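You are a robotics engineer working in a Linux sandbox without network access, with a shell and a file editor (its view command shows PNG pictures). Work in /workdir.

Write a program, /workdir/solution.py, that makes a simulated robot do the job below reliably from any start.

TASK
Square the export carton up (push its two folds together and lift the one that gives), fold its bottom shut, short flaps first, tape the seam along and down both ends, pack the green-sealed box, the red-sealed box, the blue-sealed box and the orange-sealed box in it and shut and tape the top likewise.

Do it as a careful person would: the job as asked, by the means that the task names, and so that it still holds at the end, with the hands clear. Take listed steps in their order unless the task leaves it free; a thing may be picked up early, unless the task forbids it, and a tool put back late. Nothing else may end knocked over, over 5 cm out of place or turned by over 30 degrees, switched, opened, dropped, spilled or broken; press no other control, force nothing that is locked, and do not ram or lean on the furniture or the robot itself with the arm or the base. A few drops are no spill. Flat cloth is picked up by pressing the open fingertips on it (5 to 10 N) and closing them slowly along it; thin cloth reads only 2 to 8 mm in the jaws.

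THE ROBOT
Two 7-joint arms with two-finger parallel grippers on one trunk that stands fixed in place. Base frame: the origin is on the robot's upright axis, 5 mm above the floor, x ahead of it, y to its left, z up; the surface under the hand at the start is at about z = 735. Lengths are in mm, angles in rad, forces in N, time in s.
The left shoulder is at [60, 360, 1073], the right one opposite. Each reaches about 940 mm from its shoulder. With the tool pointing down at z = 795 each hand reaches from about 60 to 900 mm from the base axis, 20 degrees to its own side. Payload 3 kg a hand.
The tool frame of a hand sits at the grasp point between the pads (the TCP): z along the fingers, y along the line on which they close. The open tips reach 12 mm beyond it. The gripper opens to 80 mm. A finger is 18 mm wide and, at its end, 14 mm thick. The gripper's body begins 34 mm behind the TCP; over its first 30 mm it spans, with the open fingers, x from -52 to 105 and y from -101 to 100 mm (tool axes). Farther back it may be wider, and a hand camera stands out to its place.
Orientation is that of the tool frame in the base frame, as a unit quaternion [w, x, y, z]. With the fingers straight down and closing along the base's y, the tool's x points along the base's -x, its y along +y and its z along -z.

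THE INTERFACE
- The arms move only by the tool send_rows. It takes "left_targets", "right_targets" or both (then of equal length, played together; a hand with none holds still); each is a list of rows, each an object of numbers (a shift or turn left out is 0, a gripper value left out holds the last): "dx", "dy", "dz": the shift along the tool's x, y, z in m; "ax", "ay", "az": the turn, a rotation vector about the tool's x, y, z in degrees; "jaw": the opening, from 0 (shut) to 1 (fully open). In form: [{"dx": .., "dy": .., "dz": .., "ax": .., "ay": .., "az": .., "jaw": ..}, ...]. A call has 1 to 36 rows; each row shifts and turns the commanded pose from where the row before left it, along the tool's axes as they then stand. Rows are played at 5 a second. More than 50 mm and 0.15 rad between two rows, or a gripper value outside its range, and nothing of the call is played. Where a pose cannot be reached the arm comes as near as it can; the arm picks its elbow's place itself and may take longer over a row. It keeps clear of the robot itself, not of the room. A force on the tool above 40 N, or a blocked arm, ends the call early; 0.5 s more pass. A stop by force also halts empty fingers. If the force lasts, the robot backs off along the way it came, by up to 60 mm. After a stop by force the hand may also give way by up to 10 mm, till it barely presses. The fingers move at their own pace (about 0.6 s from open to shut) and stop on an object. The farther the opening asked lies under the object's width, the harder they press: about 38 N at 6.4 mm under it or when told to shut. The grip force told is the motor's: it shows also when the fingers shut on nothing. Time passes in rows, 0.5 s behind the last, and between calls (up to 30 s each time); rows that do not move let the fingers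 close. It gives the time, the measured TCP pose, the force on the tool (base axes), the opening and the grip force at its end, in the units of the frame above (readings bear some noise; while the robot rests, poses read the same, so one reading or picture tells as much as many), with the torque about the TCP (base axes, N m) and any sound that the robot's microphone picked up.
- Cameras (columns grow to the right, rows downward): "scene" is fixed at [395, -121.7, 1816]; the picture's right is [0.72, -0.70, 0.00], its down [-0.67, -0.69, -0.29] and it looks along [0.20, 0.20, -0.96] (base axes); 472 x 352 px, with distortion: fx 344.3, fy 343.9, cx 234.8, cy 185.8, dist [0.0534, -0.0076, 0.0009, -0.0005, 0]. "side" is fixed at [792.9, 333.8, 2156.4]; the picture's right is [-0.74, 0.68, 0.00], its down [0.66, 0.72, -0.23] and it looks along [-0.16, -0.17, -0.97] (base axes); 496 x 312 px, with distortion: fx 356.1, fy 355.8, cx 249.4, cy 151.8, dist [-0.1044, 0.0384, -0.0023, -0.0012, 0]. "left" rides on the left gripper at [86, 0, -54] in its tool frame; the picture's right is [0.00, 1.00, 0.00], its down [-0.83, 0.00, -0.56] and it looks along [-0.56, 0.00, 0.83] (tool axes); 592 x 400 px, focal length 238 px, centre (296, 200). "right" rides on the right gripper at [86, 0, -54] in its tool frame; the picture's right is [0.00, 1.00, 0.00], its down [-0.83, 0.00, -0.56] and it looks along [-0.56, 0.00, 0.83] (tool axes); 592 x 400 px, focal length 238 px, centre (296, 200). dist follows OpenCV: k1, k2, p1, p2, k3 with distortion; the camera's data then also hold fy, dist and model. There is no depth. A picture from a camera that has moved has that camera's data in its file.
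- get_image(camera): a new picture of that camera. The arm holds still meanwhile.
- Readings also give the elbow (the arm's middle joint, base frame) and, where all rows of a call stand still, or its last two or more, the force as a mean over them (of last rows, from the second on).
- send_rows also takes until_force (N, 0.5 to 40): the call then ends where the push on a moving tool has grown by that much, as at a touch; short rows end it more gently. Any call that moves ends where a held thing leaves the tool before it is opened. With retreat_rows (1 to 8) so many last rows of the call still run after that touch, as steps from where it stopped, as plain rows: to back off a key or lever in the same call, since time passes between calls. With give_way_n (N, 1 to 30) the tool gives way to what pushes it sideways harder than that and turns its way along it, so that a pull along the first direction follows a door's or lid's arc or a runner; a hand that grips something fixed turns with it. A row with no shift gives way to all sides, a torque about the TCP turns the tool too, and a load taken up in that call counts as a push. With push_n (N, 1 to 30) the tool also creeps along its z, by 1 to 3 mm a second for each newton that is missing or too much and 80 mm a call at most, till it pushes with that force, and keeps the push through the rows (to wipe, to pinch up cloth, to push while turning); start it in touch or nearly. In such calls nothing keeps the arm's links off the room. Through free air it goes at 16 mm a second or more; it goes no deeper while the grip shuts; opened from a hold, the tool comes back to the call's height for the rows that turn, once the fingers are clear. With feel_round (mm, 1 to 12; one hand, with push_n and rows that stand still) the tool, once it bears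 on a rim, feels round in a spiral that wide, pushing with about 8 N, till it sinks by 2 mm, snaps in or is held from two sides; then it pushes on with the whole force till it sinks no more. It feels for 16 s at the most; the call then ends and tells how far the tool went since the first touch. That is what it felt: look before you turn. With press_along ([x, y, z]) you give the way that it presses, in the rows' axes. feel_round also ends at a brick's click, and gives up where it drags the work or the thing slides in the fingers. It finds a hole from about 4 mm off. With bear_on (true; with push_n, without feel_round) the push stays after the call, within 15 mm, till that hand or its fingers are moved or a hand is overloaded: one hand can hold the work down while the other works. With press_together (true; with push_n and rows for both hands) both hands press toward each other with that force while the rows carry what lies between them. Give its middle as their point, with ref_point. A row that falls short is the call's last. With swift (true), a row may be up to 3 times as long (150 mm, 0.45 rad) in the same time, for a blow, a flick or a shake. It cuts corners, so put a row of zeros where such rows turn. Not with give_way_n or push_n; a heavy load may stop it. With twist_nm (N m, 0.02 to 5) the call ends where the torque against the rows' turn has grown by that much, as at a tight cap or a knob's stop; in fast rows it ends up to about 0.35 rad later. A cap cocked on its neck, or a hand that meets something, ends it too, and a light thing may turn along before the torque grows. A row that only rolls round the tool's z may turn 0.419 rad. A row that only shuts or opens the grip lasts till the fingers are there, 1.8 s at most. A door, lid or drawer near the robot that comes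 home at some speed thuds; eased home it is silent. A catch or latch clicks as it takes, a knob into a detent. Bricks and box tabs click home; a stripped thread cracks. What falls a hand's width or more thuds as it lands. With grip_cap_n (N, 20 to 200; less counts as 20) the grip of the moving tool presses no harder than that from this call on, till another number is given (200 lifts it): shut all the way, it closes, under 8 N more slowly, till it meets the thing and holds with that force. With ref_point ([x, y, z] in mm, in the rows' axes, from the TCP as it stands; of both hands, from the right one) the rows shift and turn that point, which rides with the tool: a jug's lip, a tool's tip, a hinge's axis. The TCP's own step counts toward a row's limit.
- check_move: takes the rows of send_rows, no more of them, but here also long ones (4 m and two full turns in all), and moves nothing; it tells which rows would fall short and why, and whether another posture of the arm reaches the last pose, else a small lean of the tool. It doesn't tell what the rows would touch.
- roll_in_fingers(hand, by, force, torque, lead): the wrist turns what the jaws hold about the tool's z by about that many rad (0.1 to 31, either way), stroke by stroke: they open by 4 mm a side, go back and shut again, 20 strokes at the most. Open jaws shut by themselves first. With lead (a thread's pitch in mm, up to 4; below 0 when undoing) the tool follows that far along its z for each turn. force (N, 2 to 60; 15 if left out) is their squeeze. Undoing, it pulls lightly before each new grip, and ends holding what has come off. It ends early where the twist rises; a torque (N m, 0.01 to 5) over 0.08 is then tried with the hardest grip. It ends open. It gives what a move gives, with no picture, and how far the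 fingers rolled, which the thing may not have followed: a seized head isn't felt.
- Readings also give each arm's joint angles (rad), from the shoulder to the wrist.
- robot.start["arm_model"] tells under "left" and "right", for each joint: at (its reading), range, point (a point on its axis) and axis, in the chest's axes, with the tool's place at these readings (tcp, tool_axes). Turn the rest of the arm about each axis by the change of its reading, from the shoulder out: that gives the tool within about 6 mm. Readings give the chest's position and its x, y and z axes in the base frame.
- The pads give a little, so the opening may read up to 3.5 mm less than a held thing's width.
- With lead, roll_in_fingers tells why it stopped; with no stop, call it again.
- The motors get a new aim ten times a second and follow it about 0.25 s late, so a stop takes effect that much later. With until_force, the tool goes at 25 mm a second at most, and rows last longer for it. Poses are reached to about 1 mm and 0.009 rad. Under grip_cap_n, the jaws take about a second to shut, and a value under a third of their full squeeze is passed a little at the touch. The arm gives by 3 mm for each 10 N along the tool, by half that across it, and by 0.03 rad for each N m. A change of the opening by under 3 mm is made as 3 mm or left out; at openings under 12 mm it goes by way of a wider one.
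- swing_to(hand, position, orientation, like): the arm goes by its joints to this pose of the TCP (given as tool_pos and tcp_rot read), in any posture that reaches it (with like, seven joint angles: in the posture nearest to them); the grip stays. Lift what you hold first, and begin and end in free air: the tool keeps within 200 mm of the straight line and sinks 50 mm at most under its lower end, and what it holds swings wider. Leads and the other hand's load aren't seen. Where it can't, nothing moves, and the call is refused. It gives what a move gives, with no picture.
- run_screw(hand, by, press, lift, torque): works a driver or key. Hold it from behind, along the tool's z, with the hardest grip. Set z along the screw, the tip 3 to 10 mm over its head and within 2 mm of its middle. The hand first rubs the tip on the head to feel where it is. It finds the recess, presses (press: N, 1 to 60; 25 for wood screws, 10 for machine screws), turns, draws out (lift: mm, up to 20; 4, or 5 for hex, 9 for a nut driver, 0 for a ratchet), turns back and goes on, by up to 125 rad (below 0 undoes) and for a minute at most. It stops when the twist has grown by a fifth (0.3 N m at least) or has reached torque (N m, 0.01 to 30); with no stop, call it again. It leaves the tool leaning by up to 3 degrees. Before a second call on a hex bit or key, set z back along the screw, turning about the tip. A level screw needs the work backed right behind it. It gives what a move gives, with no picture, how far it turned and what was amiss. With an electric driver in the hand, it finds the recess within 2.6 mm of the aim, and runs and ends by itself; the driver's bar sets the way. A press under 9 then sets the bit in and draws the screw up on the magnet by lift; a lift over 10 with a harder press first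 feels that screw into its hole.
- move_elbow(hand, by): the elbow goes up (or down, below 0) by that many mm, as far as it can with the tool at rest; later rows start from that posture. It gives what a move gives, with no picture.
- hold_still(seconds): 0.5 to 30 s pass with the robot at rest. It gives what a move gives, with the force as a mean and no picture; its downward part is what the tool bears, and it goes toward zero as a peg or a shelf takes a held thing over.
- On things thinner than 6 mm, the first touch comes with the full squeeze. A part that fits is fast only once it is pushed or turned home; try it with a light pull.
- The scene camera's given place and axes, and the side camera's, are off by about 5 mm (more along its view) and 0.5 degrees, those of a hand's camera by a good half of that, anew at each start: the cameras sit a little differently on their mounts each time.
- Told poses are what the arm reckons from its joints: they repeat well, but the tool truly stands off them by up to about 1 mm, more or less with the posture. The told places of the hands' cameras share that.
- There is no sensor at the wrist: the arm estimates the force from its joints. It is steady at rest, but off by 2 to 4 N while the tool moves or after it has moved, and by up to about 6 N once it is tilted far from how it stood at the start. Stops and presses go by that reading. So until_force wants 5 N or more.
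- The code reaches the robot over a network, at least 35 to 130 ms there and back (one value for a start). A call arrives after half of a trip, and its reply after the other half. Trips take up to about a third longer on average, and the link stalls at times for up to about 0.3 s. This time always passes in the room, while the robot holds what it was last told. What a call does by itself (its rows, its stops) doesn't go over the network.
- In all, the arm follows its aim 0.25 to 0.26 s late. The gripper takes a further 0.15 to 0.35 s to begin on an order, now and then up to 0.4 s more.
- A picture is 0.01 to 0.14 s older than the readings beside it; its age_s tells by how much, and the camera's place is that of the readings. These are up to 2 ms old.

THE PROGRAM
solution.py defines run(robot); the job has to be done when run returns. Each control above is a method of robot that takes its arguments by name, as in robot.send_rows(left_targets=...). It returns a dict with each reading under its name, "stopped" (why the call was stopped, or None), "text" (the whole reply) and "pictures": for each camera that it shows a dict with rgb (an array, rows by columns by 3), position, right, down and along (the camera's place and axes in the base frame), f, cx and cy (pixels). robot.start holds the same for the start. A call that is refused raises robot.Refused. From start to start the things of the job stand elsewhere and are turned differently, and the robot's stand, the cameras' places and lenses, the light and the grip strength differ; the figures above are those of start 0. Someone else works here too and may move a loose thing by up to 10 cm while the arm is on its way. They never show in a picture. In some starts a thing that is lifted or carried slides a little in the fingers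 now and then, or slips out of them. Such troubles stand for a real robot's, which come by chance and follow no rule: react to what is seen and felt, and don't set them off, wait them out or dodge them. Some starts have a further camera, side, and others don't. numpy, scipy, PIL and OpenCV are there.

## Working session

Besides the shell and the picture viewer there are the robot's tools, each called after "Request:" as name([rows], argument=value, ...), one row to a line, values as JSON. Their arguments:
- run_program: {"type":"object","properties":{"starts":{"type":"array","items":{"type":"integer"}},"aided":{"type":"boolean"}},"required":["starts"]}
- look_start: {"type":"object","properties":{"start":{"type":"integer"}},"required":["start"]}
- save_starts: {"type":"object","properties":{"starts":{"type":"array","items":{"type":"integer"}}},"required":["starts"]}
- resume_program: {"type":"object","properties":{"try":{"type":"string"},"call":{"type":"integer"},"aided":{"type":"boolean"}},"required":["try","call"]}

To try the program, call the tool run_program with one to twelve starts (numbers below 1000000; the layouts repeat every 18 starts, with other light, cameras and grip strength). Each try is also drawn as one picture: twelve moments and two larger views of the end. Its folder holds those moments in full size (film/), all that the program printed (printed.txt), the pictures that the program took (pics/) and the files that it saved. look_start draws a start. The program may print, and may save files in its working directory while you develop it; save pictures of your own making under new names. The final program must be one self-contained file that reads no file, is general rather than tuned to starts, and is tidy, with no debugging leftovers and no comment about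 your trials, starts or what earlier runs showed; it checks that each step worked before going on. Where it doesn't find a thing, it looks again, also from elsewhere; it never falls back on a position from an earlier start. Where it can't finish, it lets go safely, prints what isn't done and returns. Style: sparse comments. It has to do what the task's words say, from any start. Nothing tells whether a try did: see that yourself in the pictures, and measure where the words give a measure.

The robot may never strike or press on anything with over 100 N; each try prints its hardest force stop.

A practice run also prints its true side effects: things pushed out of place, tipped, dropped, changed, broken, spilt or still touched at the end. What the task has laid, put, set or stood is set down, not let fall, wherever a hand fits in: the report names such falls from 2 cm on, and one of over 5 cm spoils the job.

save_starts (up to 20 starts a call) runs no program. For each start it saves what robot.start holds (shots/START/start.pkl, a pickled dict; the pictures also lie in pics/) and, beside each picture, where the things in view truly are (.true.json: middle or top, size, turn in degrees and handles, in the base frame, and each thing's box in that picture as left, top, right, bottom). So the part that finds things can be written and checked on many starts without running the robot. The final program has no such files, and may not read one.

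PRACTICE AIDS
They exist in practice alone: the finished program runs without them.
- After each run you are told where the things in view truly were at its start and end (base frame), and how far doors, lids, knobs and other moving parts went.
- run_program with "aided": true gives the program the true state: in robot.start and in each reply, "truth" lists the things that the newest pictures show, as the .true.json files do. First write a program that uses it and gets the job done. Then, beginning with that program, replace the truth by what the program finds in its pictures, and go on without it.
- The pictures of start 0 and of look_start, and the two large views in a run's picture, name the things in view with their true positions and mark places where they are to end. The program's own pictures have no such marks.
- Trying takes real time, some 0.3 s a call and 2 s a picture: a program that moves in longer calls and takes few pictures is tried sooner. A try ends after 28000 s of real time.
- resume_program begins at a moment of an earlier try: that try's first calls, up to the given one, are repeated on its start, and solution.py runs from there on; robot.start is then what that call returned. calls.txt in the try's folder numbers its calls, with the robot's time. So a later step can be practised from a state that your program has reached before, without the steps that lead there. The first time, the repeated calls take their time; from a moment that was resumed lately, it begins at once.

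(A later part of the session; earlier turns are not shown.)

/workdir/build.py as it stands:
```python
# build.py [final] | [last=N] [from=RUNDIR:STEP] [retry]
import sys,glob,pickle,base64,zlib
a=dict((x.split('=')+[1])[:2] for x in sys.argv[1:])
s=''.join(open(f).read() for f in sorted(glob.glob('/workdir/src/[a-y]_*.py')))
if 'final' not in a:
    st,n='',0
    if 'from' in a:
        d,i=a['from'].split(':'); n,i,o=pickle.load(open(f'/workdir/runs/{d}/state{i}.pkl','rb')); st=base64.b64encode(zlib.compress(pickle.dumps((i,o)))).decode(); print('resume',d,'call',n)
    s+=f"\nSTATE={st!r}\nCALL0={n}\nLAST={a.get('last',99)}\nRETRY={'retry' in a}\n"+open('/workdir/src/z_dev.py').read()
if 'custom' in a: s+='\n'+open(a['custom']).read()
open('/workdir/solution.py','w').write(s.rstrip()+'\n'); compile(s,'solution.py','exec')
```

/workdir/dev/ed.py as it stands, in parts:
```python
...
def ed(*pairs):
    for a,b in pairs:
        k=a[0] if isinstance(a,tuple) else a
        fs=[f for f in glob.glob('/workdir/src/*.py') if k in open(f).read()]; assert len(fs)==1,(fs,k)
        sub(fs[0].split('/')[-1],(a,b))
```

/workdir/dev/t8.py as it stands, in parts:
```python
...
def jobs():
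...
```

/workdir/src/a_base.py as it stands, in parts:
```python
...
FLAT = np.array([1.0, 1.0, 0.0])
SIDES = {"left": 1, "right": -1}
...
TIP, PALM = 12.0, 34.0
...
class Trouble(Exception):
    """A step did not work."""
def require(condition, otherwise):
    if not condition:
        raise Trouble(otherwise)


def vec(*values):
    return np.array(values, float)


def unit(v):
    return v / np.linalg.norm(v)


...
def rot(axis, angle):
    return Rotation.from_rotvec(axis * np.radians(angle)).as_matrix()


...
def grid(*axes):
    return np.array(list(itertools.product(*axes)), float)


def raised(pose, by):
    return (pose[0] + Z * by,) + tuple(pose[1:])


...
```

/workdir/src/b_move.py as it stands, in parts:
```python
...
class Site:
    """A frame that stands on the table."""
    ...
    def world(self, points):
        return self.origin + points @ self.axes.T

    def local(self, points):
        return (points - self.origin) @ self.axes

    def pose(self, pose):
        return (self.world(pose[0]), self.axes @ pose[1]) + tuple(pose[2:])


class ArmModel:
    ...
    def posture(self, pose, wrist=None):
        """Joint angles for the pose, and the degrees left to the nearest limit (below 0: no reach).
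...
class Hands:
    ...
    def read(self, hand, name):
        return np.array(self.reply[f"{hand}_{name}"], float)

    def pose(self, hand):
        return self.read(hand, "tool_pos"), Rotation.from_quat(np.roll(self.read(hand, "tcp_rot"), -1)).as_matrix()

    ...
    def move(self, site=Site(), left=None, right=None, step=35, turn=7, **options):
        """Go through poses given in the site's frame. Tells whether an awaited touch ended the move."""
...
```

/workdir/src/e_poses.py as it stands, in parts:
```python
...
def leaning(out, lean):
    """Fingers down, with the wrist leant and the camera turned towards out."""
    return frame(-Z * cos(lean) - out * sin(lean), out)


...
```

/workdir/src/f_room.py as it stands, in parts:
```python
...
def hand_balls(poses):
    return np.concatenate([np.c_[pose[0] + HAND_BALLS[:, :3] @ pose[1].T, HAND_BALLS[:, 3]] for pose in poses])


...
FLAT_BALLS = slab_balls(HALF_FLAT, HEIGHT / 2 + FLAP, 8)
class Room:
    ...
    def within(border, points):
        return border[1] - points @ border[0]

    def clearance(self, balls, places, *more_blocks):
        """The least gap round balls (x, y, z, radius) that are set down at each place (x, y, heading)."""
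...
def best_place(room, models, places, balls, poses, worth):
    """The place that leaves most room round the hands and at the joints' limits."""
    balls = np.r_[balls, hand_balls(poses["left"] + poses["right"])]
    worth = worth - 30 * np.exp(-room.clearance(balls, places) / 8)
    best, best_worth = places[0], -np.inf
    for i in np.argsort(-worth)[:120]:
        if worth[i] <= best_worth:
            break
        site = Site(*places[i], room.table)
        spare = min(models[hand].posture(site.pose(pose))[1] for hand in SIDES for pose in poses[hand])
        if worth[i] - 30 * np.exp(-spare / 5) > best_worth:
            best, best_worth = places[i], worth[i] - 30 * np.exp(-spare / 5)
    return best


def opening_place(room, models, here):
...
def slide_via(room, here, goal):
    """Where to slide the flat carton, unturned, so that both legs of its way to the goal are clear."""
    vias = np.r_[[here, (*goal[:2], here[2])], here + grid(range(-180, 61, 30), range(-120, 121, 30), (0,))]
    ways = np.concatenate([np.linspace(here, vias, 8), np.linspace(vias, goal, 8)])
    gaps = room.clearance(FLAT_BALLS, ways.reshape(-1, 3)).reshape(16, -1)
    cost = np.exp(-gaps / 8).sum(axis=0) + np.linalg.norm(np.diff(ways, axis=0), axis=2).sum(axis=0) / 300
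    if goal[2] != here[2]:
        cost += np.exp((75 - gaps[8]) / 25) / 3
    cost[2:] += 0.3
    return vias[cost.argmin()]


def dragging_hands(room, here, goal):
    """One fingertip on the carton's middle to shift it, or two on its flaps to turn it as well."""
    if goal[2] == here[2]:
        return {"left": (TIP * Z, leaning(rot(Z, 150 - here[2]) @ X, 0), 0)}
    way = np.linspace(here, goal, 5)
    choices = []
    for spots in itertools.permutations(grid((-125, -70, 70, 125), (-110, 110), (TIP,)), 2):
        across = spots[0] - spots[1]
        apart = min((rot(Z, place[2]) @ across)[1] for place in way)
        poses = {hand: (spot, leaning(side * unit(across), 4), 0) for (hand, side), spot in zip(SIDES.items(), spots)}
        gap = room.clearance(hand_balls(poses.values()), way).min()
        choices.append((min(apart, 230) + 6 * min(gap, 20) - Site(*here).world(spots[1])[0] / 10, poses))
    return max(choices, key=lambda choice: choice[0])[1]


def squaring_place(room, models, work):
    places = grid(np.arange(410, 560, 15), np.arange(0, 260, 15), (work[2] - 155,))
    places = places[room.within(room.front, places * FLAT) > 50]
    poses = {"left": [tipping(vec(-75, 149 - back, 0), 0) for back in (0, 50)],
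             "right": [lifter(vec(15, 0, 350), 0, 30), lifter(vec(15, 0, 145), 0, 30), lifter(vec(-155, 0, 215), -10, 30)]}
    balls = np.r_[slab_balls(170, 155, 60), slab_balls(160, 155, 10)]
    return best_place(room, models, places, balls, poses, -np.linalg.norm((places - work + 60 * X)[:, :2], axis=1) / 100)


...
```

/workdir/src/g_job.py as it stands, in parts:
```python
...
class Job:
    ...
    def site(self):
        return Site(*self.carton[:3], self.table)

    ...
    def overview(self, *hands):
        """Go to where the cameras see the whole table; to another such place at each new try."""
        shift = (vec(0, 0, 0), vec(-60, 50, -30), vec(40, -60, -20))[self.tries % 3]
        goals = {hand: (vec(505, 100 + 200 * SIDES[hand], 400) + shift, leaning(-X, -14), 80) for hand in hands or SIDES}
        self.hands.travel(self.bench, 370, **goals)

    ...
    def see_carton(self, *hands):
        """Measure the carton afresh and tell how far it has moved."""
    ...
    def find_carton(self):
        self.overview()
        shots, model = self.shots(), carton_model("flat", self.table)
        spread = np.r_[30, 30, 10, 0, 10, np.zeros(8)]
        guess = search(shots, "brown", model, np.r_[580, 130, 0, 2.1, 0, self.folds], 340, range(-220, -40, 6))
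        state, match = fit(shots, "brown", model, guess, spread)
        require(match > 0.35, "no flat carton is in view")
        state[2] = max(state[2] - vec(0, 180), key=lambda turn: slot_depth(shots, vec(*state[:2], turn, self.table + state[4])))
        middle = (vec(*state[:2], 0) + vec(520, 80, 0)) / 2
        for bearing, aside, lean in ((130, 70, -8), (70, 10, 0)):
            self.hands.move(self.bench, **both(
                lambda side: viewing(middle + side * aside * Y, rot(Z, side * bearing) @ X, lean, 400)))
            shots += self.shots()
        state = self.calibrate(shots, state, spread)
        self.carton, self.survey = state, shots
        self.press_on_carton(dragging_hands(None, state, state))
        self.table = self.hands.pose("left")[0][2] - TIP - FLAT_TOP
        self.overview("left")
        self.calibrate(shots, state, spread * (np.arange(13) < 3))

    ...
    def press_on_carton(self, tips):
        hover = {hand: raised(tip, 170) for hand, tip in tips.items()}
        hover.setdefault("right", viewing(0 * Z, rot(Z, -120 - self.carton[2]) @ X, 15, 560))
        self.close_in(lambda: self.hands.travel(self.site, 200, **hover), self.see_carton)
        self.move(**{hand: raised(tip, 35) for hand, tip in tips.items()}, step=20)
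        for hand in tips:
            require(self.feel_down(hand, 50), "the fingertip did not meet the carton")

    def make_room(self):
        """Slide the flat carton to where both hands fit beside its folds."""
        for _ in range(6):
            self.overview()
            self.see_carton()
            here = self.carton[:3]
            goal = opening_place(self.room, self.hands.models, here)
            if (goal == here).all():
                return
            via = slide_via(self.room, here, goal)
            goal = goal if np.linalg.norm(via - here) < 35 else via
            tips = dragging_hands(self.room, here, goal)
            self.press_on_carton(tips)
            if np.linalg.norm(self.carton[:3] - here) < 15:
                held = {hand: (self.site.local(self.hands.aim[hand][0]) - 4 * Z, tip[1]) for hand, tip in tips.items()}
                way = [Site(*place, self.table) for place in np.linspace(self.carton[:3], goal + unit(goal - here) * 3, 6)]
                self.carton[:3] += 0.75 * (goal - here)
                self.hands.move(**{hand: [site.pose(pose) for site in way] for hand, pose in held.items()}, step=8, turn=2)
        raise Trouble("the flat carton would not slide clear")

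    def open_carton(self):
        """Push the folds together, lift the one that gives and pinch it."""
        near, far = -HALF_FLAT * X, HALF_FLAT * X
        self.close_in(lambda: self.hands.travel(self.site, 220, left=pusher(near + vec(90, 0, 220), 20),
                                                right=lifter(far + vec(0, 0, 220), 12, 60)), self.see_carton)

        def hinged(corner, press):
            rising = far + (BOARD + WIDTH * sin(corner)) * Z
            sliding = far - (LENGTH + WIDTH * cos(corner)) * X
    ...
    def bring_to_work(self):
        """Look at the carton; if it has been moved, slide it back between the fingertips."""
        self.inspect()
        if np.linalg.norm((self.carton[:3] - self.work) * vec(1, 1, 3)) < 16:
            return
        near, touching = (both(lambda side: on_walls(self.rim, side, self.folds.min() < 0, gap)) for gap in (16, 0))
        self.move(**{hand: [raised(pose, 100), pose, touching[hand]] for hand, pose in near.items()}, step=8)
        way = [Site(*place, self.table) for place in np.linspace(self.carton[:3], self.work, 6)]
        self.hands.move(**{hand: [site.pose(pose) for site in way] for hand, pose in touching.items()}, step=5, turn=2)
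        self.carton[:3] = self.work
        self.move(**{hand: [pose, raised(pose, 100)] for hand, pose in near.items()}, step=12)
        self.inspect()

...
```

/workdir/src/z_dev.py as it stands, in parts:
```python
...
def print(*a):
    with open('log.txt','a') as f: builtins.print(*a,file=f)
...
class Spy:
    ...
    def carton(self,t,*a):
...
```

```bash
cd /workdir && for s in 10 28; do grep -A34 "== 15" runs/112_start$s/log.txt | grep -v view_from| cut -c1-170; done; sed -n '/== 4/,$p' runs/112_start21/log.txt | head -62 | cut -c1-230
```

```text
== 15 pack the orange-sealed box call 366 t 754.4 
  367 pack l F[-1 -1 0] w80.1 
  368 pack l F[-1 -1 0] w80.1 
* see_box p71 m0.91 orange [682 -216 866 32] err [-1.4  0.6  0.1]
  373 pack swing r F[1 1 -2] w80.1 
  374 pack r F[1 2 0] w45.9 
  375 pack r F[0 3 1] w45.9 
  376 pack r F[0 3 1] w24.5 
  377 pack r F[1 2 -2] w19.6  stopped in row 6 (right hand): the held thing left the tool
Trying to pack the orange-sealed box: stopped in row 6 (right hand): the held thing left the tool; the commanded pose is now the measured one
  378 feel_down r F[1 2 2] w0.0  stopped in row 14 (right hand): touch
  379 back_off r F[0 2 2] w20.1 
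  380 back_off r F[0 0 -1] w20.1 
  381 pack l F[-1 -2 1] w80.1 
  382 pack l F[-1 -2 1] w80.1 
* see_box p72 m0.95 orange [684 -214 866 32] err [-1.4  0.4  0.1]
  386 pack swing r F[0 0 0] w79.6 
  387 pack r F[2 2 -1] w47.4 
  388 pack r F[0 2 1] w47.4 
  389 pack r F[1 2 2] w24.5 
  390 pack r F[2 1 -2] w24.5 
  391 pack r F[1 2 -4] w24.5 
* see_carton p73 m0.92 [493.5 162.1  -8.   87.    0. ] [90 90 90 90 -8 1 -51 -1] err [ 1.4 -3.5 -1. ] th89 z77.1 bt-51 ft-51
  393 pack r F[2 1 -1] w24.5 
  394 pack r F[0 0 6] w24.5 
  395 pack r F[0 3 7] w24.1 
  396 feel_down r F[2 2 2] w24.1  stopped in row 4 (right hand): touch
  397 pack r F[2 2 -1] w29.2 
  398 pack r F[0 2 -2] w29.2 
== 16 fold the short top flaps call 399 t 817.8 
== 15 pack the orange-sealed box call 368 t 759.9 
  369 pack l F[-1 -1 0] w80.0 
  370 pack l F[-1 0 0] w80.0 
* see_box p71 m0.79 orange [838 -255 879 32] err [ 0.8 -2.2  0. ]
  375 pack swing r F[0 -1 -1] w80.0 
  376 pack r F[-1 1 -2] w45.6 
  377 pack r F[0 1 1] w45.6 
  378 pack r F[0 2 2] w24.6 
  379 pack r F[0 2 0] w14.8  stopped in row 6 (right hand): the held thing left the tool
Trying to pack the orange-sealed box: stopped in row 6 (right hand): the held thing left the tool; the commanded pose is now the measured one
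  380 feel_down r F[0 0 3] w0.0  stopped in row 16 (right hand): touch
  381 back_off r F[-1 0 3] w19.9 
  382 back_off r F[-1 0 -1] w19.9 
  383 pack l F[0 -2 0] w80.0 
  384 pack l F[0 -2 1] w80.0 
* see_box p72 m0.77 orange [836 -258 879 32] err [ 1.2 -1.6  0. ]
  388 pack swing r F[-1 0 0] w80.0 
  389 pack r F[0 -1 0] w46.0 
  390 pack r F[0 1 0] w46.0 
  391 pack r F[0 0 0] w24.6 
  392 pack r F[0 -1 -5] w24.6 
  393 pack r F[1 1 -2] w24.6 
* see_carton p73 m0.86 [531.6  93.7 -10.2  86.1   0. ] [90 90 90 90 -17 0 -50 -1] err [ 3.4 -2.9 -1.2] th89 z77.4 bt-51 ft-51
  395 pack r F[-3 0 -1] w24.6 
  396 pack r F[0 -1 4] w24.6 
  397 pack r F[-2 -2 3] w24.6  stopped in row 9 (right hand): the force on the tool passed its limit at 40 N (the readings are from after the stop)
  398 pack r F[2 2 10] w24.2 
  399 feel_down r F[1 2 3] w24.2  stopped in row 5 (right hand): touch
  400 pack r F[-1 3 -1] w29.2 
  401 pack r F[-1 0 -1] w29.2 
== 4 square the carton up call 41 t 54.6 [465.  60. -28.]
  42 overview l F[-1 2 1] w80.0 
  43 overview r F[2 -1 0] w80.0 
  44 overview l F[-1 2 1] w80.0 r F[2 -1 0] w80.0 
* see_carton p14 m1.00 [ 578.6  170.8 -102.2    2.2    0. ] [0 0 0 0 0 0 0 0] err [-0.5 -0.5 -0. ] th2 z6.8 
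  47 press_on_carton swing l F[-2 0 1] w80.0 
  48 press_on_carton swing r F[1 -1 1] w80.0 
  49 press_on_carton l F[-2 0 1] w0.0 r F[-1 -1 0] w0.0 
* see_carton p16 m0.98 [ 578.8  171.1 -102.1    2.5    0. ] [0 0 0 0 0 0 0 0] err [-1.  -0.4  0.1] th2 z6.8 
  52 press_on_carton l F[-2 -1 1] w0.0 r F[1 0 3] w0.0 
  53 feel_down l F[-1 1 1] w0.0  stopped in row 14 (left hand): touch
  54 feel_down r F[1 -1 2] w0.0  stopped in row 15 (right hand): touch
  55 make_room l F[-3 -2 8] w0.0 r F[3 -6 10] w0.0 
  56 overview WALL[66 90 258] l F[-1 1 0] w0.0 r F[1 -1 -1] w0.0 
  57 overview WALL[65 89 258] swing r F[1 0 1] w0.0 
  58 overview swing l F[-3 1 2] w0.0 
  59 overview l F[-3 1 2] w79.8 r F[0 0 -1] w80.0 
* see_carton p18 m1.00 [ 583.9  193.6 -125.     2.1    0. ] [0 0 0 0 0 0 0 0] err [-0.8 -0.4  0.1] th2 z6.8 
  62 press_on_carton swing r F[1 1 1] w80.0 
  63 press_on_carton swing l F[-2 1 1] w79.8 
  64 press_on_carton l F[-1 0 2] w0.0 r F[1 1 0] w80.0 
* see_carton p20 m0.96 [ 584.2  194.  -124.9    2.4    0. ] [0 0 0 0 0 0 0 0] err [-1.2 -0.2  0.1] th2 z6.8 
  67 press_on_carton l F[-3 1 1] w0.0 
  68 feel_down l F[-1 -2 0] w0.0  stopped in row 14 (left hand): touch
  69 make_room l F[0 2 7] w0.0 
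  70 overview l F[-3 1 0] w0.0 r F[0 0 -2] w80.0 
  71 overview swing l F[0 2 2] w0.0 
  72 overview swing r F[-1 0 0] w80.0 
  73 overview l F[1 3 3] w80.0 r F[-1 -1 0] w80.0 
* see_carton p22 m0.99 [ 560.   180.7 -117.4    2.2    0. ] [0 0 0 0 0 0 0 0] err [-1.1 -0.4  0.1] th2 z6.8 
  76 press_on_carton swing r F[1 0 1] w80.0 
  77 press_on_carton swing l F[0 1 1] w80.0 
  78 press_on_carton l F[-1 1 0] w0.0 r F[1 0 1] w80.0 
* see_carton p24 m0.97 [ 560.1  181.  -117.4    2.4    0. ] [0 0 0 0 0 0 0 0] err [-1.4 -0.4  0.1] th2 z6.8 
  81 press_on_carton l F[-2 1 3] w0.0 
  82 feel_down l F[-2 1 0] w0.0  stopped in row 14 (left hand): touch
  83 make_room l F[2 0 9] w0.0 
  84 overview l F[-2 0 0] w0.0 r F[0 -1 -1] w80.0 
  85 overview swing l F[-1 1 0] w0.0 
  86 overview swing r F[0 0 -1] w80.0 
  87 overview l F[-1 1 0] w80.0 r F[0 0 -1] w80.0 
* see_carton p26 m1.00 [ 501.8  161.5 -109.4    2.1    0. ] [0 0 0 0 0 0 0 0] err [-0.7 -0.3  0.1] th2 z6.9 
  90 press_on_carton swing r F[1 0 2] w80.0 
  91 press_on_carton swing l F[-2 0 1] w80.0 
  92 press_on_carton l F[-1 0 2] w0.0 r F[0 0 1] w80.0 
* see_carton p28 m0.97 [ 501.9  162.  -109.4    2.5    0. ] [0 0 0 0 0 0 0 0] err [-1.2 -0.5  0.1] th2 z6.8 
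  95 press_on_carton l F[-1 0 1] w0.0 
  96 feel_down l F[-1 0 1] w0.0  stopped in row 14 (left hand): touch
  97 make_room l F[2 2 9] w0.0 
  98 overview l F[-1 0 0] w0.0 r F[1 -1 0] w80.0 
  99 overview swing l F[-1 1 0] w0.0 
  100 overview swing r F[-1 0 0] w80.0 
  101 overview l F[-2 1 0] w80.0 r F[-1 0 0] w80.0 
* see_carton p30 m0.99 [391.3 134.5 -93.7   2.1   0. ] [0 0 0 0 0 0 0 0] err [-1.   0.7  0. ] th2 z6.7 
  104 press_on_carton swing l F[-1 1 1] w80.0 Q[-38 -99 72 174 76 103 -125] 
  105 press_on_carton swing r F[2 -1 1] w80.0 
  106 press_on_carton l F[-1 1 0] w0.0 Q[-38 -99 74 174 78 103 -125] r F[0 0 1] w0.0  left hand out of reach, approached as far as the arm can: row 1 (row 1: joint 2, 4 at its end (1 is at the shoulder); short by 10.0 mm and 0.0 r
* see_carton p32 m0.96 [390.5 133.9 -93.7   2.7   0. ] [0 0 0 0 0 0 0 0] err [-0.4 -0.1  0.1] th2 z6.8 
  109 press_on_carton l F[-1 0 0] w0.0 Q[-38 -99 76 174 80 103 -125] r F[1 0 2] w0.0  left hand out of reach, approached as far as the arm can: row 1 (row 1: joint 2, 4 at its end (1 is at the shoulder); short by 10.0 mm and 0.0 r
  110 press_on_carton l F[-2 0 0] w0.0 Q[-38 -99 78 174 82 103 -125] r F[0 0 2] w0.0  left hand out of reach, approached as far as the arm can: row 1 (row 1: joint 2, 4 at its end (1 is at the shoulder); short by 8.0 mm and 0.0 ra
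  111 press_on_carton l F[-2 0 0] w0.0 Q[-38 -98 79 174 83 102 -125] r F[0 1 3] w0.0  left hand out of reach, approached as far as the arm can: row 1 (row 1: joint 2, 4 at its end (1 is at the shoulder); short by 8.0 mm and 0.0 ra
  112 press_on_carton l F[-3 0 0] w0.0 Q[-38 -98 79 174 83 102 -125] r F[0 0 2] w0.0  left hand out of reach, approached as far as the arm can: row 1 (row 1: joint 2, 4 at its end (1 is at the shoulder); short by 17.0 mm and 0.0 r
```

View /workdir/runs/112_start21/film.png

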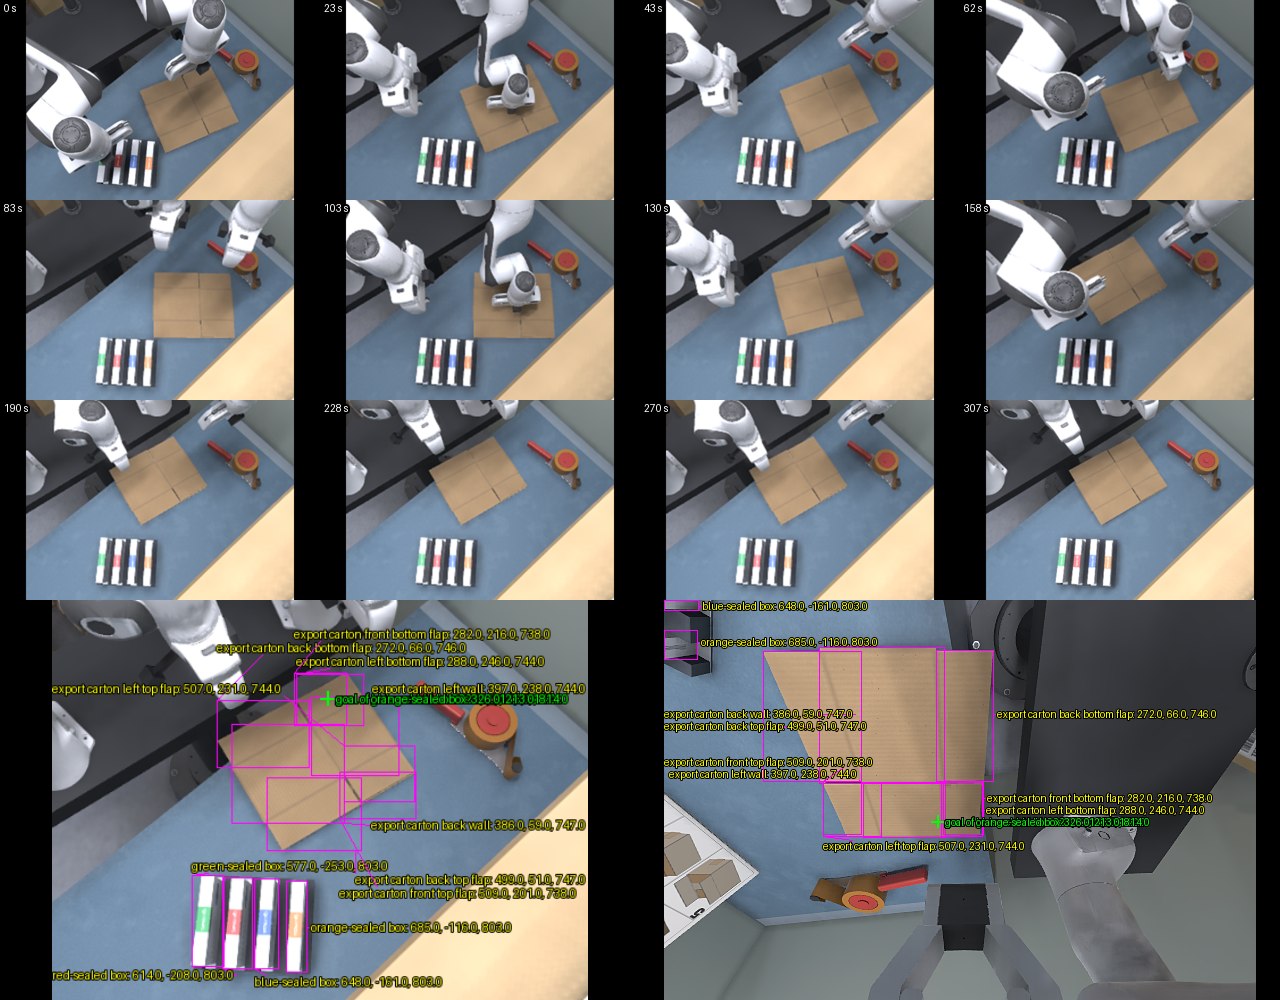

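```bash
cd /workdir && cat > /tmp/a.py <<'EOF'
import glob,re
import numpy as np
for f in sorted(glob.glob('/workdir/runs/0[89]*/log.txt')+glob.glob('/workdir/runs/1*/log.txt')):
    L=open(f).read().split('\n'); last=None; pend=None; o=[]
    for l in L:
        if l.startswith('== 5'): break
        if l.startswith('* see_carton') and '[' in l:
            v=np.array(l.split('[')[1].split(']')[0].split(),float)[:3]
            if pend: o.append(f"{pend}h->{v.round().astype(int)}"); pend=None
            if not o: first=v
            last=v
        if ' make_room ' in l: pend=2 if ' r F' in l else 1
    if o: print(f.split('/')[3],first.round().astype(int),*o)
EOF
python3 /tmp/a.py
```

```text
089_start10 [ 496  169 -149] 1h->[ 462  217 -152] 2h->[ 460  221 -135]
089_start11 [597 224 -87] 1h->[488 274 -93] 1h->[483 280 -89]
089_start12 [ 492  188 -164] 1h->[ 560  160 -165] 2h->[ 583  161 -136]
089_start5 [ 626  195 -101] 1h->[ 566  199 -101]
089_start8 [ 621  186 -116] 1h->[ 640  235 -117]
090_start11 [597 224 -87] 1h->[488 278 -80] 2h->[ 502  279 -112]
090_start13 [ 664  150 -182] 1h->[ 490  206 -145] 1h->[ 435  234 -143] 1h->[ 479  199 -149] 2h->[ 480  200 -136]
090_start14 [ 561   70 -161] 1h->[ 508  121 -162] 2h->[ 602  141 -137]
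090_start16 [ 656  167 -118] 1h->[ 530  159 -122]
090_start17 [ 546   60 -153] 1h->[ 521  110 -155] 2h->[ 623  140 -125]
090_start8 [ 621  186 -116] 1h->[ 602  237 -110]
091_start36 [ 645  142 -119] 1h->[ 646  196 -121] 1h->[ 604  181 -121]
091_start37 [ 606  353 -114] 1h->[ 469  282 -117]
091_start38 [609 204 -87] 1h->[620 160 -86]
091_start40 [ 485   60 -155] 2h->[ 582  101 -138]
091_start43 [ 556  108 -194] 1h->[ 444   78 -194] 2h->[ 583  102 -137] 1h->[ 553   70 -136] 1h->[ 562   78 -136]
091_start49 [ 664  148 -181] 1h->[ 518  192 -197] 1h->[ 374  240 -235] 2h->[ 501  199 -138]
106_start10 [ 496  169 -149] 1h->[ 462  219 -150] 2h->[ 460  220 -136]
106_start11 [597 224 -87] 1h->[515 274 -80] 2h->[ 521  280 -113]
106_start40 [ 484   60 -155] 2h->[ 583  101 -138]
106_start56 [611 202 -87] 1h->[621 162 -86]
106_start61 [ 557  109 -194] 1h->[ 446   81 -193] 2h->[ 583  102 -137] 1h->[ 553   71 -137] 1h->[ 562   80 -137]
106_start65 [596 223 -87] 1h->[487 276 -94]
106_start67 [ 664  149 -182] 1h->[ 493  196 -185] 1h->[ 381  222 -185] 2h->[ 481  201 -138]
106_start70 [ 658  168 -118] 1h->[ 530  158 -123]
112_start10 [ 497  169 -149] 1h->[ 461  218 -152] 2h->[ 460  221 -135]
112_start113 [ 672  141 -100] 2h->[ 639  139 -127]
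112_start21 [ 579  171 -102] 2h->[ 584  194 -125] 1h->[ 560  181 -117] 1h->[ 502  162 -109] 1h->[391 134 -94]
112_start28 [ 652  131 -149] 1h->[ 622  158 -150] 2h->[ 620  160 -122]
112_start30 [ 489  287 -164] 1h->[ 482  241 -163] 2h->[ 481  241 -135]
112_start56 [611 203 -87] 1h->[622 163 -87]
```

```bash
cd /workdir && cat > /tmp/e.py <<'EOF'
exec(open('/workdir/dev/ed.py').read())
ed((("def dragging_hands(room, here, goal):","def squaring_place("),
'''def dragging_hands(room, models, here, goal):
    """A fingertip of each hand on the flat carton's flaps, to slide and turn it."""
    way = np.linspace(here, goal, 5)
    choices = []
    for spots in itertools.permutations(grid((-125, -70, 70, 125), (-110, 110), (TIP,)), 2):
        across = spots[0] - spots[1]
        apart = min((rot(Z, place[2]) @ across)[1] for place in way)
        if apart < 100:
            continue
        poses = {hand: (spot, leaning(side * unit(across), 4), 0) for (hand, side), spot in zip(SIDES.items(), spots)}
        gap = room.clearance(hand_balls(poses.values()), way).min()
        spare = min(models[hand].posture(Site(*place, room.table).pose(raised(poses[hand], up)))[1]
                    for hand, place, up in itertools.product(SIDES, (here, goal), (0, 130)))
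        worth = min(apart, 230) + 6 * min(gap, 20) + 10 * min(spare, 8) - Site(*here).world(spots[1])[0] / 10
        choices.append((worth, poses))
    return max(choices, key=lambda choice: choice[0])[1]


'''),
("tips = dragging_hands(self.room, here, goal)","tips = dragging_hands(self.room, self.hands.models, here, goal)"),
("self.press_on_carton(dragging_hands(None, state, state))",'self.press_on_carton({"left": (TIP * Z, leaning(rot(Z, 150 - state[2]) @ X, 0), 0)})'),
("    vias = np.r_[[here, (*goal[:2], here[2])], here + grid(range(-180, 61, 30), range(-120, 121, 30), (0,))]\n",
 "    vias = here + grid(range(-180, 61, 30), range(-120, 121, 30), (0,))\n    vias = np.r_[[here, (*goal[:2], here[2])], vias[room.within(room.front, vias * FLAT) > 80]]\n"))
EOF
cat dev/ed.py; python3 /tmp/e.py; grep -n "def squaring_place" src/f_room.py; cat > dev/t10.py <<'EOF'
__name__='x'; exec(open('/workdir/dev/t8.py').read())
seen=set()
for s,j in jobs():
    key=(s%18,round(j.carton[0]/30),round(j.carton[1]/30))
    if key in seen: continue
    seen.add(key); M=j.hands.models; here=j.carton[:3]; print(s%18,s,here,f'f{j.room.within(j.room.front,vec(500,150,0)):.0f}',end='')
    for _ in range(6):
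        goal=opening_place(j.room,M,here)
        if (goal==here).all(): break
        via=slide_via(j.room,here,goal); goal=goal if np.linalg.norm(via-here)<35 else via
        p=dragging_hands(j.room,M,here,goal); way=np.linspace(here,goal,9)
        sp=min(M[h].posture(Site(*pl,j.table).pose(raised(p[h],up)))[1] for h in SIDES for pl in(here,goal) for up in(0,100,200))
        print(' ->',goal,f"c{j.room.clearance(FLAT_BALLS,way).min():.0f} g{j.room.clearance(hand_balls(p.values()),way).min():.0f} q{sp:.0f} a{min((rot(Z,pl[2])@(p['left'][0]-p['right'][0]))[1] for pl in way):.0f}",end=''); here=goal+vec(1,-1,1.5)
    print()
EOF
time python3 dev/t10.py
```

```text
def sub(p,*pairs):
    p='/workdir/src/'+[f for f in __import__('os').listdir('/workdir/src') if f.startswith(p)][0]; s=open(p).read()
    for a,b in pairs:
        if isinstance(a,tuple): a=s[s.index(a[0]):s.index(a[1],s.index(a[0]))]
        assert s.count(a)==1,(s.count(a),a)
        s=s.replace(a,b)
    open(p,'w').write(s)
import glob
def ed(*pairs):
    for a,b in pairs:
        k=a[0] if isinstance(a,tuple) else a
        fs=[f for f in glob.glob('/workdir/src/*.py') if k in open(f).read()]; assert len(fs)==1,(fs,k)
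        sub(fs[0].split('/')[-1],(a,b))
120:def squaring_place(room, models, work):
0 0 [ 646.  141. -119.] f200 -> [ 646.  201. -119.] c-7 g31 q43 a171 -> [ 600.  180. -117.] c30 g45 q9 a225
1 1 [ 606.  352. -114.] f244 -> [ 460.  280. -114.] c11 g42 q7 a178 -> [ 440.  280. -113.] c58 g55 q8 a231
2 2 [609. 203. -86.] f286 -> [620. 160. -86.] c32 g18 q50 a263
3 3 [ 678.  183. -102.] f143 -> [ 528.  183. -102.] c-3 g55 q27 a198 -> [ 560.  160. -101.] c29 g73 q45 a205
3 21 [ 579.  171. -102.] f244 -> [ 560.  180. -138.] c-12 g45 q25 a130
4 4 [ 485.   60. -155.] f214 -> [ 600.  100. -138.] c28 g14 q8 a163
5 5 [ 626.  195. -101.] f240 -> [ 580.  200. -138.] c27 g16 q33 a167
5 113 [ 671.  141. -100.] f187 -> [ 640.  140. -125.] c37 g18 q43 a205
6 6 [ 551.   78. -183.] f146 -> [ 431.  108. -183.] c8 g40 q22 a209 -> [ 500.  160. -138.] c30 g102 q22 a215
7 7 [ 556.  108. -194.] f237 -> [ 406.   78. -194.] c24 g38 q32 a213 -> [ 560.   80. -138.] c23 g21 q32 a163
8 8 [ 621.  186. -116.] f210 -> [ 561.  276. -116.] c4 g21 q25 a272 -> [ 520.  240. -114.] c32 g21 q20 a268
9 9 [ 486.  199. -124.] f214
9 117 [ 530.  144. -124.] f165
10 10 [ 497.  169. -149.] f275 -> [ 460.  220. -149.] c67 g23 q28 a317 -> [ 460.  220. -138.] c72 g30 q22 a320
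10 28 [ 652.  131. -149.] f126 -> [ 620.  160. -149.] c68 g25 q55 a317 -> [ 620.  160. -125.] c53 g24 q43 a286
11 11 [597. 223. -87.] f251 -> [500. 280. -87.] c17 g32 q48 a260
12 12 [ 492.  188. -164.] f266 -> [ 560.  160. -164.] c51 g23 q32 a265 -> [ 580.  140. -125.] c42 g21 q32 a268
12 30 [ 489.  287. -164.] f272 -> [ 480.  240. -164.] c51 g23 q30 a265 -> [ 480.  240. -138.] c56 g50 q18 a268 -> [ 440.  240. -136.] c57 g72 q10 a294
13 13 [ 664.  150. -182.] f166 -> [ 480.  200. -182.] c1 g-20 q37 a214 -> [ 421.  199. -180.] c43 g26 q26 a220 -> [ 480.  200. -138.] c30 g25 q24 a200
14 14 [ 561.   70. -161.] f234 -> [ 580.  120. -161.] c32 g23 q35 a291 -> [ 600.  140. -138.] c44 g24 q41 a275
15 15 [ 635.  158. -138.] f183 -> [ 600.  140. -138.] c17 g15 q41 a257
16 16 [ 657.  167. -118.] f239 -> [ 520.  160. -118.] c5 g34 q20 a172 -> [ 480.  140. -117.] c36 g27 q16 a223 -> [ 460.  160. -115.] c35 g38 q11 a226 -> [ 460.  180. -114.] c60 g27 q10 a229 -> [ 440.  180. -112.] c78 g56 q45 a231 -> [ 540.  160. -138.] c44 g20 q45 a167
17 17 [ 546.   60. -153.] f200 -> [ 600.  140. -153.] c17 g18 q18 a221 -> [ 600.  140. -138.] c46 g40 q41 a257
real	0m19.190s
user	0m18.614s
sys	0m0.560s
```

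```bash
cd /workdir && cat > /tmp/a.py <<'EOF'
__name__='x'; exec(open('/workdir/dev/t8.py').read())
for s,j in jobs():
    if s not in(13,67): continue
    room,M=j.room,j.hands.models; here=j.carton[:3]; goal=vec(480,200,here[2]); way=np.linspace(here,goal,5)
    for spots in itertools.permutations(grid((-125, -70, 70, 125), (-110, 110), (TIP,)), 2):
        across = spots[0] - spots[1]
        apart = min((rot(Z, place[2]) @ across)[1] for place in way)
        if apart<100: continue
        poses = {hand: (spot, leaning(side * unit(across), 4), 0) for (hand, side), spot in zip(SIDES.items(), spots)}
        print(s,spots[0][:2],spots[1][:2],round(apart),*[room.clearance(hand_balls([p]),way) for p in poses.values()])
    break
EOF
python3 /tmp/a.py
```

```text
13 [-125. -110.] [-125.  110.] 220 [33. 41. 18. -0. 22.] [ 35.  19.   3. -35. -11.]
13 [-125. -110.] [-70. 110.] 218 [23. 39. 26.  5.  6.] [ 12. -29. -35. -11.  13.]
13 [-125. -110.] [ 70. 110.] 214 [41. 55. 35. 32. 10.] [-36. -12.  12.  36.  60.]
13 [-125. -110.] [125. 110.] 213 [51. 52. 30. 36. 18.] [-24.  -0.  24.  48.  84.]
13 [ -70. -110.] [-125.  110.] 221 [44. 20. 18. 54. 47.] [ 30.   2.  18. -16. -15.]
13 [ -70. -110.] [-70. 110.] 220 [49. 24.  6. 33. 63.] [  8.  -9. -44. -20.   4.]
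13 [ -70. -110.] [ 70. 110.] 216 [62. 52. 28.  8. 31.] [-30.  -6.  18.  42.  66.]
13 [ -70. -110.] [125. 110.] 214 [63. 46. 39. 16. 24.] [-20.   4.  27.  51.  84.]
13 [  70. -110.] [-125.  110.] 225 [ 56.  58.  83. 120. 160.] [ 39.  -2. -14.  10.  -5.]
13 [  70. -110.] [-70. 110.] 224 [ 65.  62.  82. 116. 156.] [-18. -11.   1. -20.   4.]
13 [  70. -110.] [ 70. 110.] 220 [ 47.  83. 102. 125. 157.] [-52. -28.  -4.  21.  62.]
13 [  70. -110.] [125. 110.] 218 [ 34.  63. 103. 137. 167.] [-27.  -3.  39.  75. 100.]
13 [ 125. -110.] [-125.  110.] 227 [ 71.  99. 136. 176. 218.] [ 44.   3. -22.   2.   5.]
13 [ 125. -110.] [-70. 110.] 225 [ 72.  96. 132. 172. 212.] [-13. -22.   2. -15.   9.]
13 [ 125. -110.] [ 70. 110.] 221 [ 91. 103. 130. 165. 204.] [-55. -31.  -8.  16.  47.]
13 [ 125. -110.] [125. 110.] 220 [ 95. 116. 138. 170. 207.] [-36. -12.  18.  64. 111.]
```

```bash
cd /workdir && cat > /tmp/e.py <<'EOF'
exec(open('/workdir/dev/ed.py').read())
ed((("def dragging_hands(room, models, here, goal):","def squaring_place("),
'''def dragging_hands(room, models, here, goal):
    """A fingertip of each hand on the flat carton's flaps, to slide and turn it."""
    way, pairs = np.linspace(here, goal, 9), itertools.permutations(grid((-125, -70, 70, 125), (-110, 110), (TIP,)), 2)
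    choices = []
    for (left, right), facing in itertools.product(pairs, (-1, 1)):
        apart, across = min((rot(Z, place[2]) @ (left - right))[1] for place in way), unit(left - right)
        if apart < 100:
            continue
        poses = {"left": (left, leaning(across, 4), 0), "right": (right, leaning(facing * across, -4 * facing), 0)}
        gap = room.clearance(hand_balls(poses.values()), way).min()
        spare = min(models[hand].posture(Site(*place, room.table).pose(raised(poses[hand], up)))[1]
                    for hand, place, up in itertools.product(SIDES, (here, goal), (0, 130)))
        awkward = Site(*here).world(right)[0] / 10 + 25 * facing
        choices.append((min(apart, 230) + 6 * min(gap, 20) + 10 * min(spare, 8) - awkward, poses))
    return max(choices, key=lambda choice: choice[0])[1]


'''),
("""        for _ in range(6):
            self.overview()
            self.see_carton()
            here""","""        for slides in range(6):
            self.overview()
            self.see_carton()
            here"""),
("goal = goal if np.linalg.norm(via - here) < 35 else via","goal = goal if slides or np.linalg.norm(via - here) < 35 else via"))
EOF
python3 /tmp/e.py; sed -i 's/for _ in range(6):/for n in range(6):/; s/goal=goal if np.linalg/goal=goal if n or np.linalg/; s/q{sp:.0f} a/q{sp:.0f}{"F"*int(p["left"][1][:,0]@p["right"][1][:,0]>0)} a/' dev/t10.py; sed -i "s/{\"F\"\*int(p\[\"left\"\]\[1\]\[:,0\]@p\[\"right\"\]/{'F'*int(p['left'][1][:,0]@p['right']/" dev/t10.py; python3 dev/t10.py
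```

```text
0 0 [ 646.  141. -119.] f200 -> [ 646.  201. -119.] c-7 g31 q43 a171 -> [ 600.  180. -117.] c30 g45 q9 a225
1 1 [ 606.  352. -114.] f244 -> [ 460.  280. -114.] c11 g42 q7 a178 -> [ 440.  280. -113.] c58 g55 q8 a231
2 2 [609. 203. -86.] f286 -> [620. 160. -86.] c32 g18 q50 a263
3 3 [ 678.  183. -102.] f143 -> [ 528.  183. -102.] c-3 g55 q27 a198 -> [ 560.  160. -101.] c29 g73 q45 a205
3 21 [ 579.  171. -102.] f244 -> [ 560.  180. -138.] c-12 g45 q25 a130
4 4 [ 485.   60. -155.] f214 -> [ 600.  100. -138.] c28 g29 q8F a200
5 5 [ 626.  195. -101.] f240 -> [ 580.  200. -138.] c27 g16 q33 a167
5 113 [ 671.  141. -100.] f187 -> [ 640.  140. -125.] c37 g18 q43 a205
6 6 [ 551.   78. -183.] f146 -> [ 431.  108. -183.] c8 g40 q22 a209 -> [ 500.  160. -138.] c30 g102 q22 a215
7 7 [ 556.  108. -194.] f237 -> [ 406.   78. -194.] c24 g38 q32 a213 -> [ 560.   80. -138.] c23 g25 q8F a200
8 8 [ 621.  186. -116.] f210 -> [ 561.  276. -116.] c4 g21 q25 a272 -> [ 520.  240. -114.] c32 g21 q20 a268
9 9 [ 486.  199. -124.] f214
9 117 [ 530.  144. -124.] f165
10 10 [ 497.  169. -149.] f275 -> [ 460.  220. -149.] c67 g23 q28 a317 -> [ 460.  220. -138.] c72 g30 q22 a320
10 28 [ 652.  131. -149.] f126 -> [ 620.  160. -149.] c68 g25 q55 a317 -> [ 620.  160. -125.] c53 g24 q43 a286
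11 11 [597. 223. -87.] f251 -> [500. 280. -87.] c17 g32 q48 a260
12 12 [ 492.  188. -164.] f266 -> [ 560.  160. -164.] c51 g23 q32 a265 -> [ 580.  140. -125.] c42 g21 q32 a268
12 30 [ 489.  287. -164.] f272 -> [ 480.  240. -164.] c51 g23 q30 a265 -> [ 480.  240. -138.] c56 g50 q18 a268 -> [ 440.  240. -136.] c57 g72 q10 a294
13 13 [ 664.  150. -182.] f166 -> [ 480.  200. -182.] c1 g-20 q37 a214 -> [ 480.  200. -138.] c26 g8 q24 a200
14 14 [ 561.   70. -161.] f234 -> [ 580.  120. -161.] c32 g23 q35 a291 -> [ 600.  140. -138.] c44 g24 q41 a275
15 15 [ 635.  158. -138.] f183 -> [ 600.  140. -138.] c17 g15 q41 a257
16 16 [ 657.  167. -118.] f239 -> [ 520.  160. -118.] c5 g34 q20 a172 -> [ 480.  140. -117.] c36 g27 q16 a223 -> [ 460.  160. -115.] c35 g38 q11 a226 -> [ 460.  180. -114.] c60 g27 q10 a229 -> [ 440.  180. -112.] c78 g56 q45 a231 -> [ 540.  160. -138.] c44 g20 q45 a167
17 17 [ 546.   60. -153.] f200 -> [ 600.  140. -153.] c17 g18 q18 a221 -> [ 600.  140. -138.] c46 g40 q41 a257
```

```bash
cd /workdir && cat > /tmp/e.py <<'EOF'
exec(open('/workdir/dev/ed.py').read())
ed((("def dragging_hands(room, models, here, goal):","def squaring_place("),
'''def dragging_hands(room, models, here, goal):
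    """A fingertip of each hand on the flat carton, to slide and turn it."""
    way = np.linspace(here, goal, 9)
    choices = []
    for spots in itertools.permutations(grid((-125, -70, 70, 125), (-110, -55, 55, 110), (TIP,)), 2):
        across = spots[0] - spots[1]
        apart = min((rot(Z, place[2]) @ across)[1] for place in way)
        if apart < 120:
            continue
        poses = {hand: (spot, leaning(side * unit(across), 4), 0) for (hand, side), spot in zip(SIDES.items(), spots)}
        gap = room.clearance(hand_balls(poses.values()), way).min()
        spare = min(models[hand].posture(Site(*place, room.table).pose(raised(poses[hand], up)))[1]
                    for hand, place, up in itertools.product(SIDES, (here, goal), (0, 130)))
        worth = min(apart, 230) + 6 * min(gap, 20) + 10 * min(spare, 8) - Site(*here).world(spots[1])[0] / 10
        choices.append((worth, poses))
    return max(choices, key=lambda choice: choice[0])[1]


'''),
("    for i in np.argsort(-worth)[:120]:","    for i in 0, *np.argsort(-worth)[:300]:"))
EOF
python3 /tmp/e.py; sed -i "s/{'F'\*int(p\['left'\]\[1\]\[:,0\]@p\['right'\]\[1\]\[:,0\]>0)}/{''.join(h[0].upper() for h in p if abs(p[h][0][1])<60)}/" dev/t10.py; time python3 dev/t10.py
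```

```text
0 0 [ 646.  141. -119.] f200 -> [ 646.  201. -119.] c-7 g25 q42R a197 -> [ 600.  180. -117.] c30 g45 q9 a225
1 1 [ 606.  352. -114.] f244 -> [ 460.  280. -114.] c11 g31 q17LR a228 -> [ 440.  280. -113.] c58 g55 q8 a231
2 2 [609. 203. -86.] f286 -> [620. 160. -86.] c32 g21 q23R a246
3 3 [ 678.  183. -102.] f143 -> [ 528.  183. -102.] c-3 g22 q27L a233 -> [ 560.  160. -101.] c29 g22 q26L a235
3 21 [ 579.  171. -102.] f244 -> [ 560.  180. -138.] c-12 g34 q24R a171
4 4 [ 485.   60. -155.] f214 -> [ 600.  100. -138.] c28 g20 q27R a232
5 5 [ 626.  195. -101.] f240 -> [ 580.  200. -138.] c27 g31 q26LR a212
5 113 [ 671.  141. -100.] f187 -> [ 640.  140. -125.] c37 g43 q53LR a205
6 6 [ 551.   78. -183.] f146 -> [ 431.  108. -183.] c8 g40 q22 a209 -> [ 500.  160. -138.] c30 g102 q22 a215
7 7 [ 556.  108. -194.] f237 -> [ 406.   78. -194.] c24 g38 q32 a213 -> [ 560.   80. -138.] c23 g22 q8R a149
8 8 [ 621.  186. -116.] f210 -> [ 561.  276. -116.] c4 g28 q29R a247 -> [ 520.  240. -114.] c32 g38 q20R a296
9 9 [ 486.  199. -124.] f214
9 117 [ 530.  144. -124.] f165
10 10 [ 497.  169. -149.] f275 -> [ 460.  220. -149.] c67 g56 q29R a270 -> [ 460.  220. -138.] c72 g35 q22R a273
10 28 [ 652.  131. -149.] f126 -> [ 620.  160. -149.] c68 g74 q55R a270 -> [ 620.  160. -125.] c53 g49 q45R a274
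11 11 [597. 223. -87.] f251 -> [500. 280. -87.] c17 g41 q15L a252
12 12 [ 492.  188. -164.] f266 -> [ 560.  160. -164.] c51 g23 q32 a265 -> [ 580.  140. -125.] c42 g41 q46L a232
12 30 [ 489.  287. -164.] f272 -> [ 480.  240. -164.] c51 g23 q30 a265 -> [ 480.  240. -138.] c56 g61 q33L a232 -> [ 440.  240. -136.] c57 g60 q25LR a252
13 13 [ 664.  150. -182.] f166 -> [ 480.  200. -182.] c1 g30 q11R a163 -> [ 480.  200. -138.] c26 g23 q18R a165
14 14 [ 561.   70. -161.] f234 -> [ 580.  120. -161.] c32 g28 q38R a239 -> [ 600.  140. -138.] c44 g24 q41 a275
15 15 [ 635.  158. -138.] f183 -> [ 600.  140. -138.] c17 g19 q46L a253
16 16 [ 657.  167. -118.] f239 -> [ 520.  160. -118.] c5 g27 q44LR a220 -> [ 480.  140. -117.] c36 g23 q15R a248 -> [ 460.  160. -115.] c35 g38 q11 a226 -> [ 460.  180. -114.] c60 g27 q10 a229 -> [ 440.  180. -112.] c78 g32 q15LR a231 -> [ 540.  160. -138.] c44 g23 q13LR a249
17 17 [ 546.   60. -153.] f200 -> [ 600.  140. -153.] c17 g35 q36R a235 -> [ 600.  140. -138.] c46 g42 q42R a238
real	0m28.744s
user	0m28.289s
sys	0m0.644s
```

```bash
cd /workdir && cat > /tmp/a.py <<'EOF'
__name__='x'; exec(open('/workdir/dev/t8.py').read())
_bp=best_place
def best_place(room,models,places,balls,poses,worth):
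    b=_bp(room,models,places,balls,poses,worth)
    for b in (places[0],b):
        s=Site(*b,room.table)
        sp=[(round(models[h].posture(s.pose(p))[1]),h[0],i) for h in SIDES for i,p in enumerate(poses[h])]
        cl=[(round(room.clearance(hand_balls([p]),b[None])[0]),h[0],i) for h in SIDES for i,p in enumerate(poses[h])]+[(round(room.clearance(balls,b[None])[0]),'c',0)]
        print(' |',b,*min(cl),'q',*min(sp),end='')
    print(); return b
for s,j in jobs():
    if s not in(16,70,1,0): continue
    print(s); here=vec(521,159,-116.5) if s>2 else j.carton[:3]
    for _ in range(4):
        g=opening_place(j.room,j.hands.models,here)
        if (g==here).all(): break
        here=g+vec(1,-1,1.5)
EOF
python3 /tmp/a.py
```

```text
0
 | [ 646.  141. -119.] -19 r 0 q 29 r 1 | [ 600.  180. -119.] 27 l 1 q 29 r 1
 | [ 601.  179. -117.] 27 r 1 q 28 r 1 | [ 601.  179. -117.] 27 r 1 q 28 r 1
1
 | [ 606.  352. -114.] 12 c 0 q -27 r 3 | [ 460.  280. -114.] 58 l 1 q 23 r 1
 | [ 461.  279. -113.] 58 c 0 q -21 r 1 | [ 440.  280. -113.] 63 l 1 q 22 r 1
 | [ 441.  279. -111.] 64 l 1 q 22 r 1 | [ 441.  279. -111.] 64 l 1 q 22 r 1
16
 | [ 521.  159. -116.] 23 l 1 q 7 r 1 | [ 480.  140. -116.] 36 c 0 q 13 r 1
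 | [ 481.  139. -115.] 34 c 0 q -7 r 1 | [ 460.  160. -115.] 36 l 1 q 13 r 1
 | [ 461.  159. -114.] 37 l 1 q -6 r 1 | [ 460.  180. -114.] 31 l 1 q 15 r 1
 | [ 461.  179. -112.] 32 l 0 q -1 r 1 | [ 440.  180. -112.] 32 l 1 q 13 r 1
70
 | [ 521.  159. -116.] 23 l 1 q 3 r 1 | [ 500.  160. -116.] 24 l 1 q 15 r 1
 | [ 501.  159. -115.] 23 l 1 q -1 r 1 | [ 480.  160. -115.] 27 l 1 q 13 r 1
 | [ 481.  159. -114.] 28 l 1 q -5 r 1 | [ 460.  180. -114.] 30 l 1 q 13 r 1
 | [ 461.  179. -112.] 32 l 0 q -5 r 1 | [ 440.  180. -112.] 33 l 1 q 12 r 1
```

```bash
cd /workdir && cat > /tmp/e.py <<'EOF'
exec(open('/workdir/dev/ed.py').read())
ed((("    def make_room(self):","    def open_carton("),
'''    def off(self, place):
        return np.linalg.norm((self.carton[:3] - place) * vec(1, 1, 3))

    def slide_flat(self, goal):
        here = self.carton[:3]
        tips = dragging_hands(self.room, self.hands.models, here, goal)
        self.press_on_carton(tips)
        if self.off(here) < 20:
            held = {hand: (self.site.local(self.hands.aim[hand][0]) - 4 * Z, tip[1]) for hand, tip in tips.items()}
            way = [Site(*place, self.table) for place in np.linspace(self.carton[:3], goal + unit(goal - here) * 3, 6)]
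            self.carton[:3] += 0.75 * (goal - here)
            self.hands.move(**{hand: [site.pose(pose) for site in way] for hand, pose in held.items()}, step=8, turn=2)
        self.overview()
        self.see_carton()

    def make_room(self):
        """Slide the flat carton to where both hands fit beside its folds."""
        self.overview()
        self.see_carton()
        goal = opening_place(self.room, self.hands.models, self.carton[:3])
        for place, near in (slide_via(self.room, self.carton[:3], goal), 35), (goal, 1), (goal, 14), (goal, 14):
            if self.off(place) > near:
                self.slide_flat(place)
            if self.off(goal) < 14:
                return
        raise Trouble("the flat carton would not slide clear")

'''),
("        if np.linalg.norm((self.carton[:3] - self.work) * vec(1, 1, 3)) < 16:","        if self.off(self.work) < 16:"))
ed(('''        for place, near in (slide_via(self.room, self.carton[:3], goal), 35), (goal, 1), (goal, 14), (goal, 14):
            if self.off(place) > near:
                self.slide_flat(place)
            if self.off(goal) < 14:
                return
        raise Trouble("the flat carton would not slide clear")
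''','''        for place, near in (slide_via(self.room, self.carton[:3], goal), 35), (goal, 14), (goal, 14):
            if self.off(place) > near:
                self.slide_flat(place)
        require(self.off(goal) < 20, "the flat carton would not slide clear")
'''))
EOF
python3 /tmp/e.py; python3 build.py retry last=4
```

```text
(no output)
```

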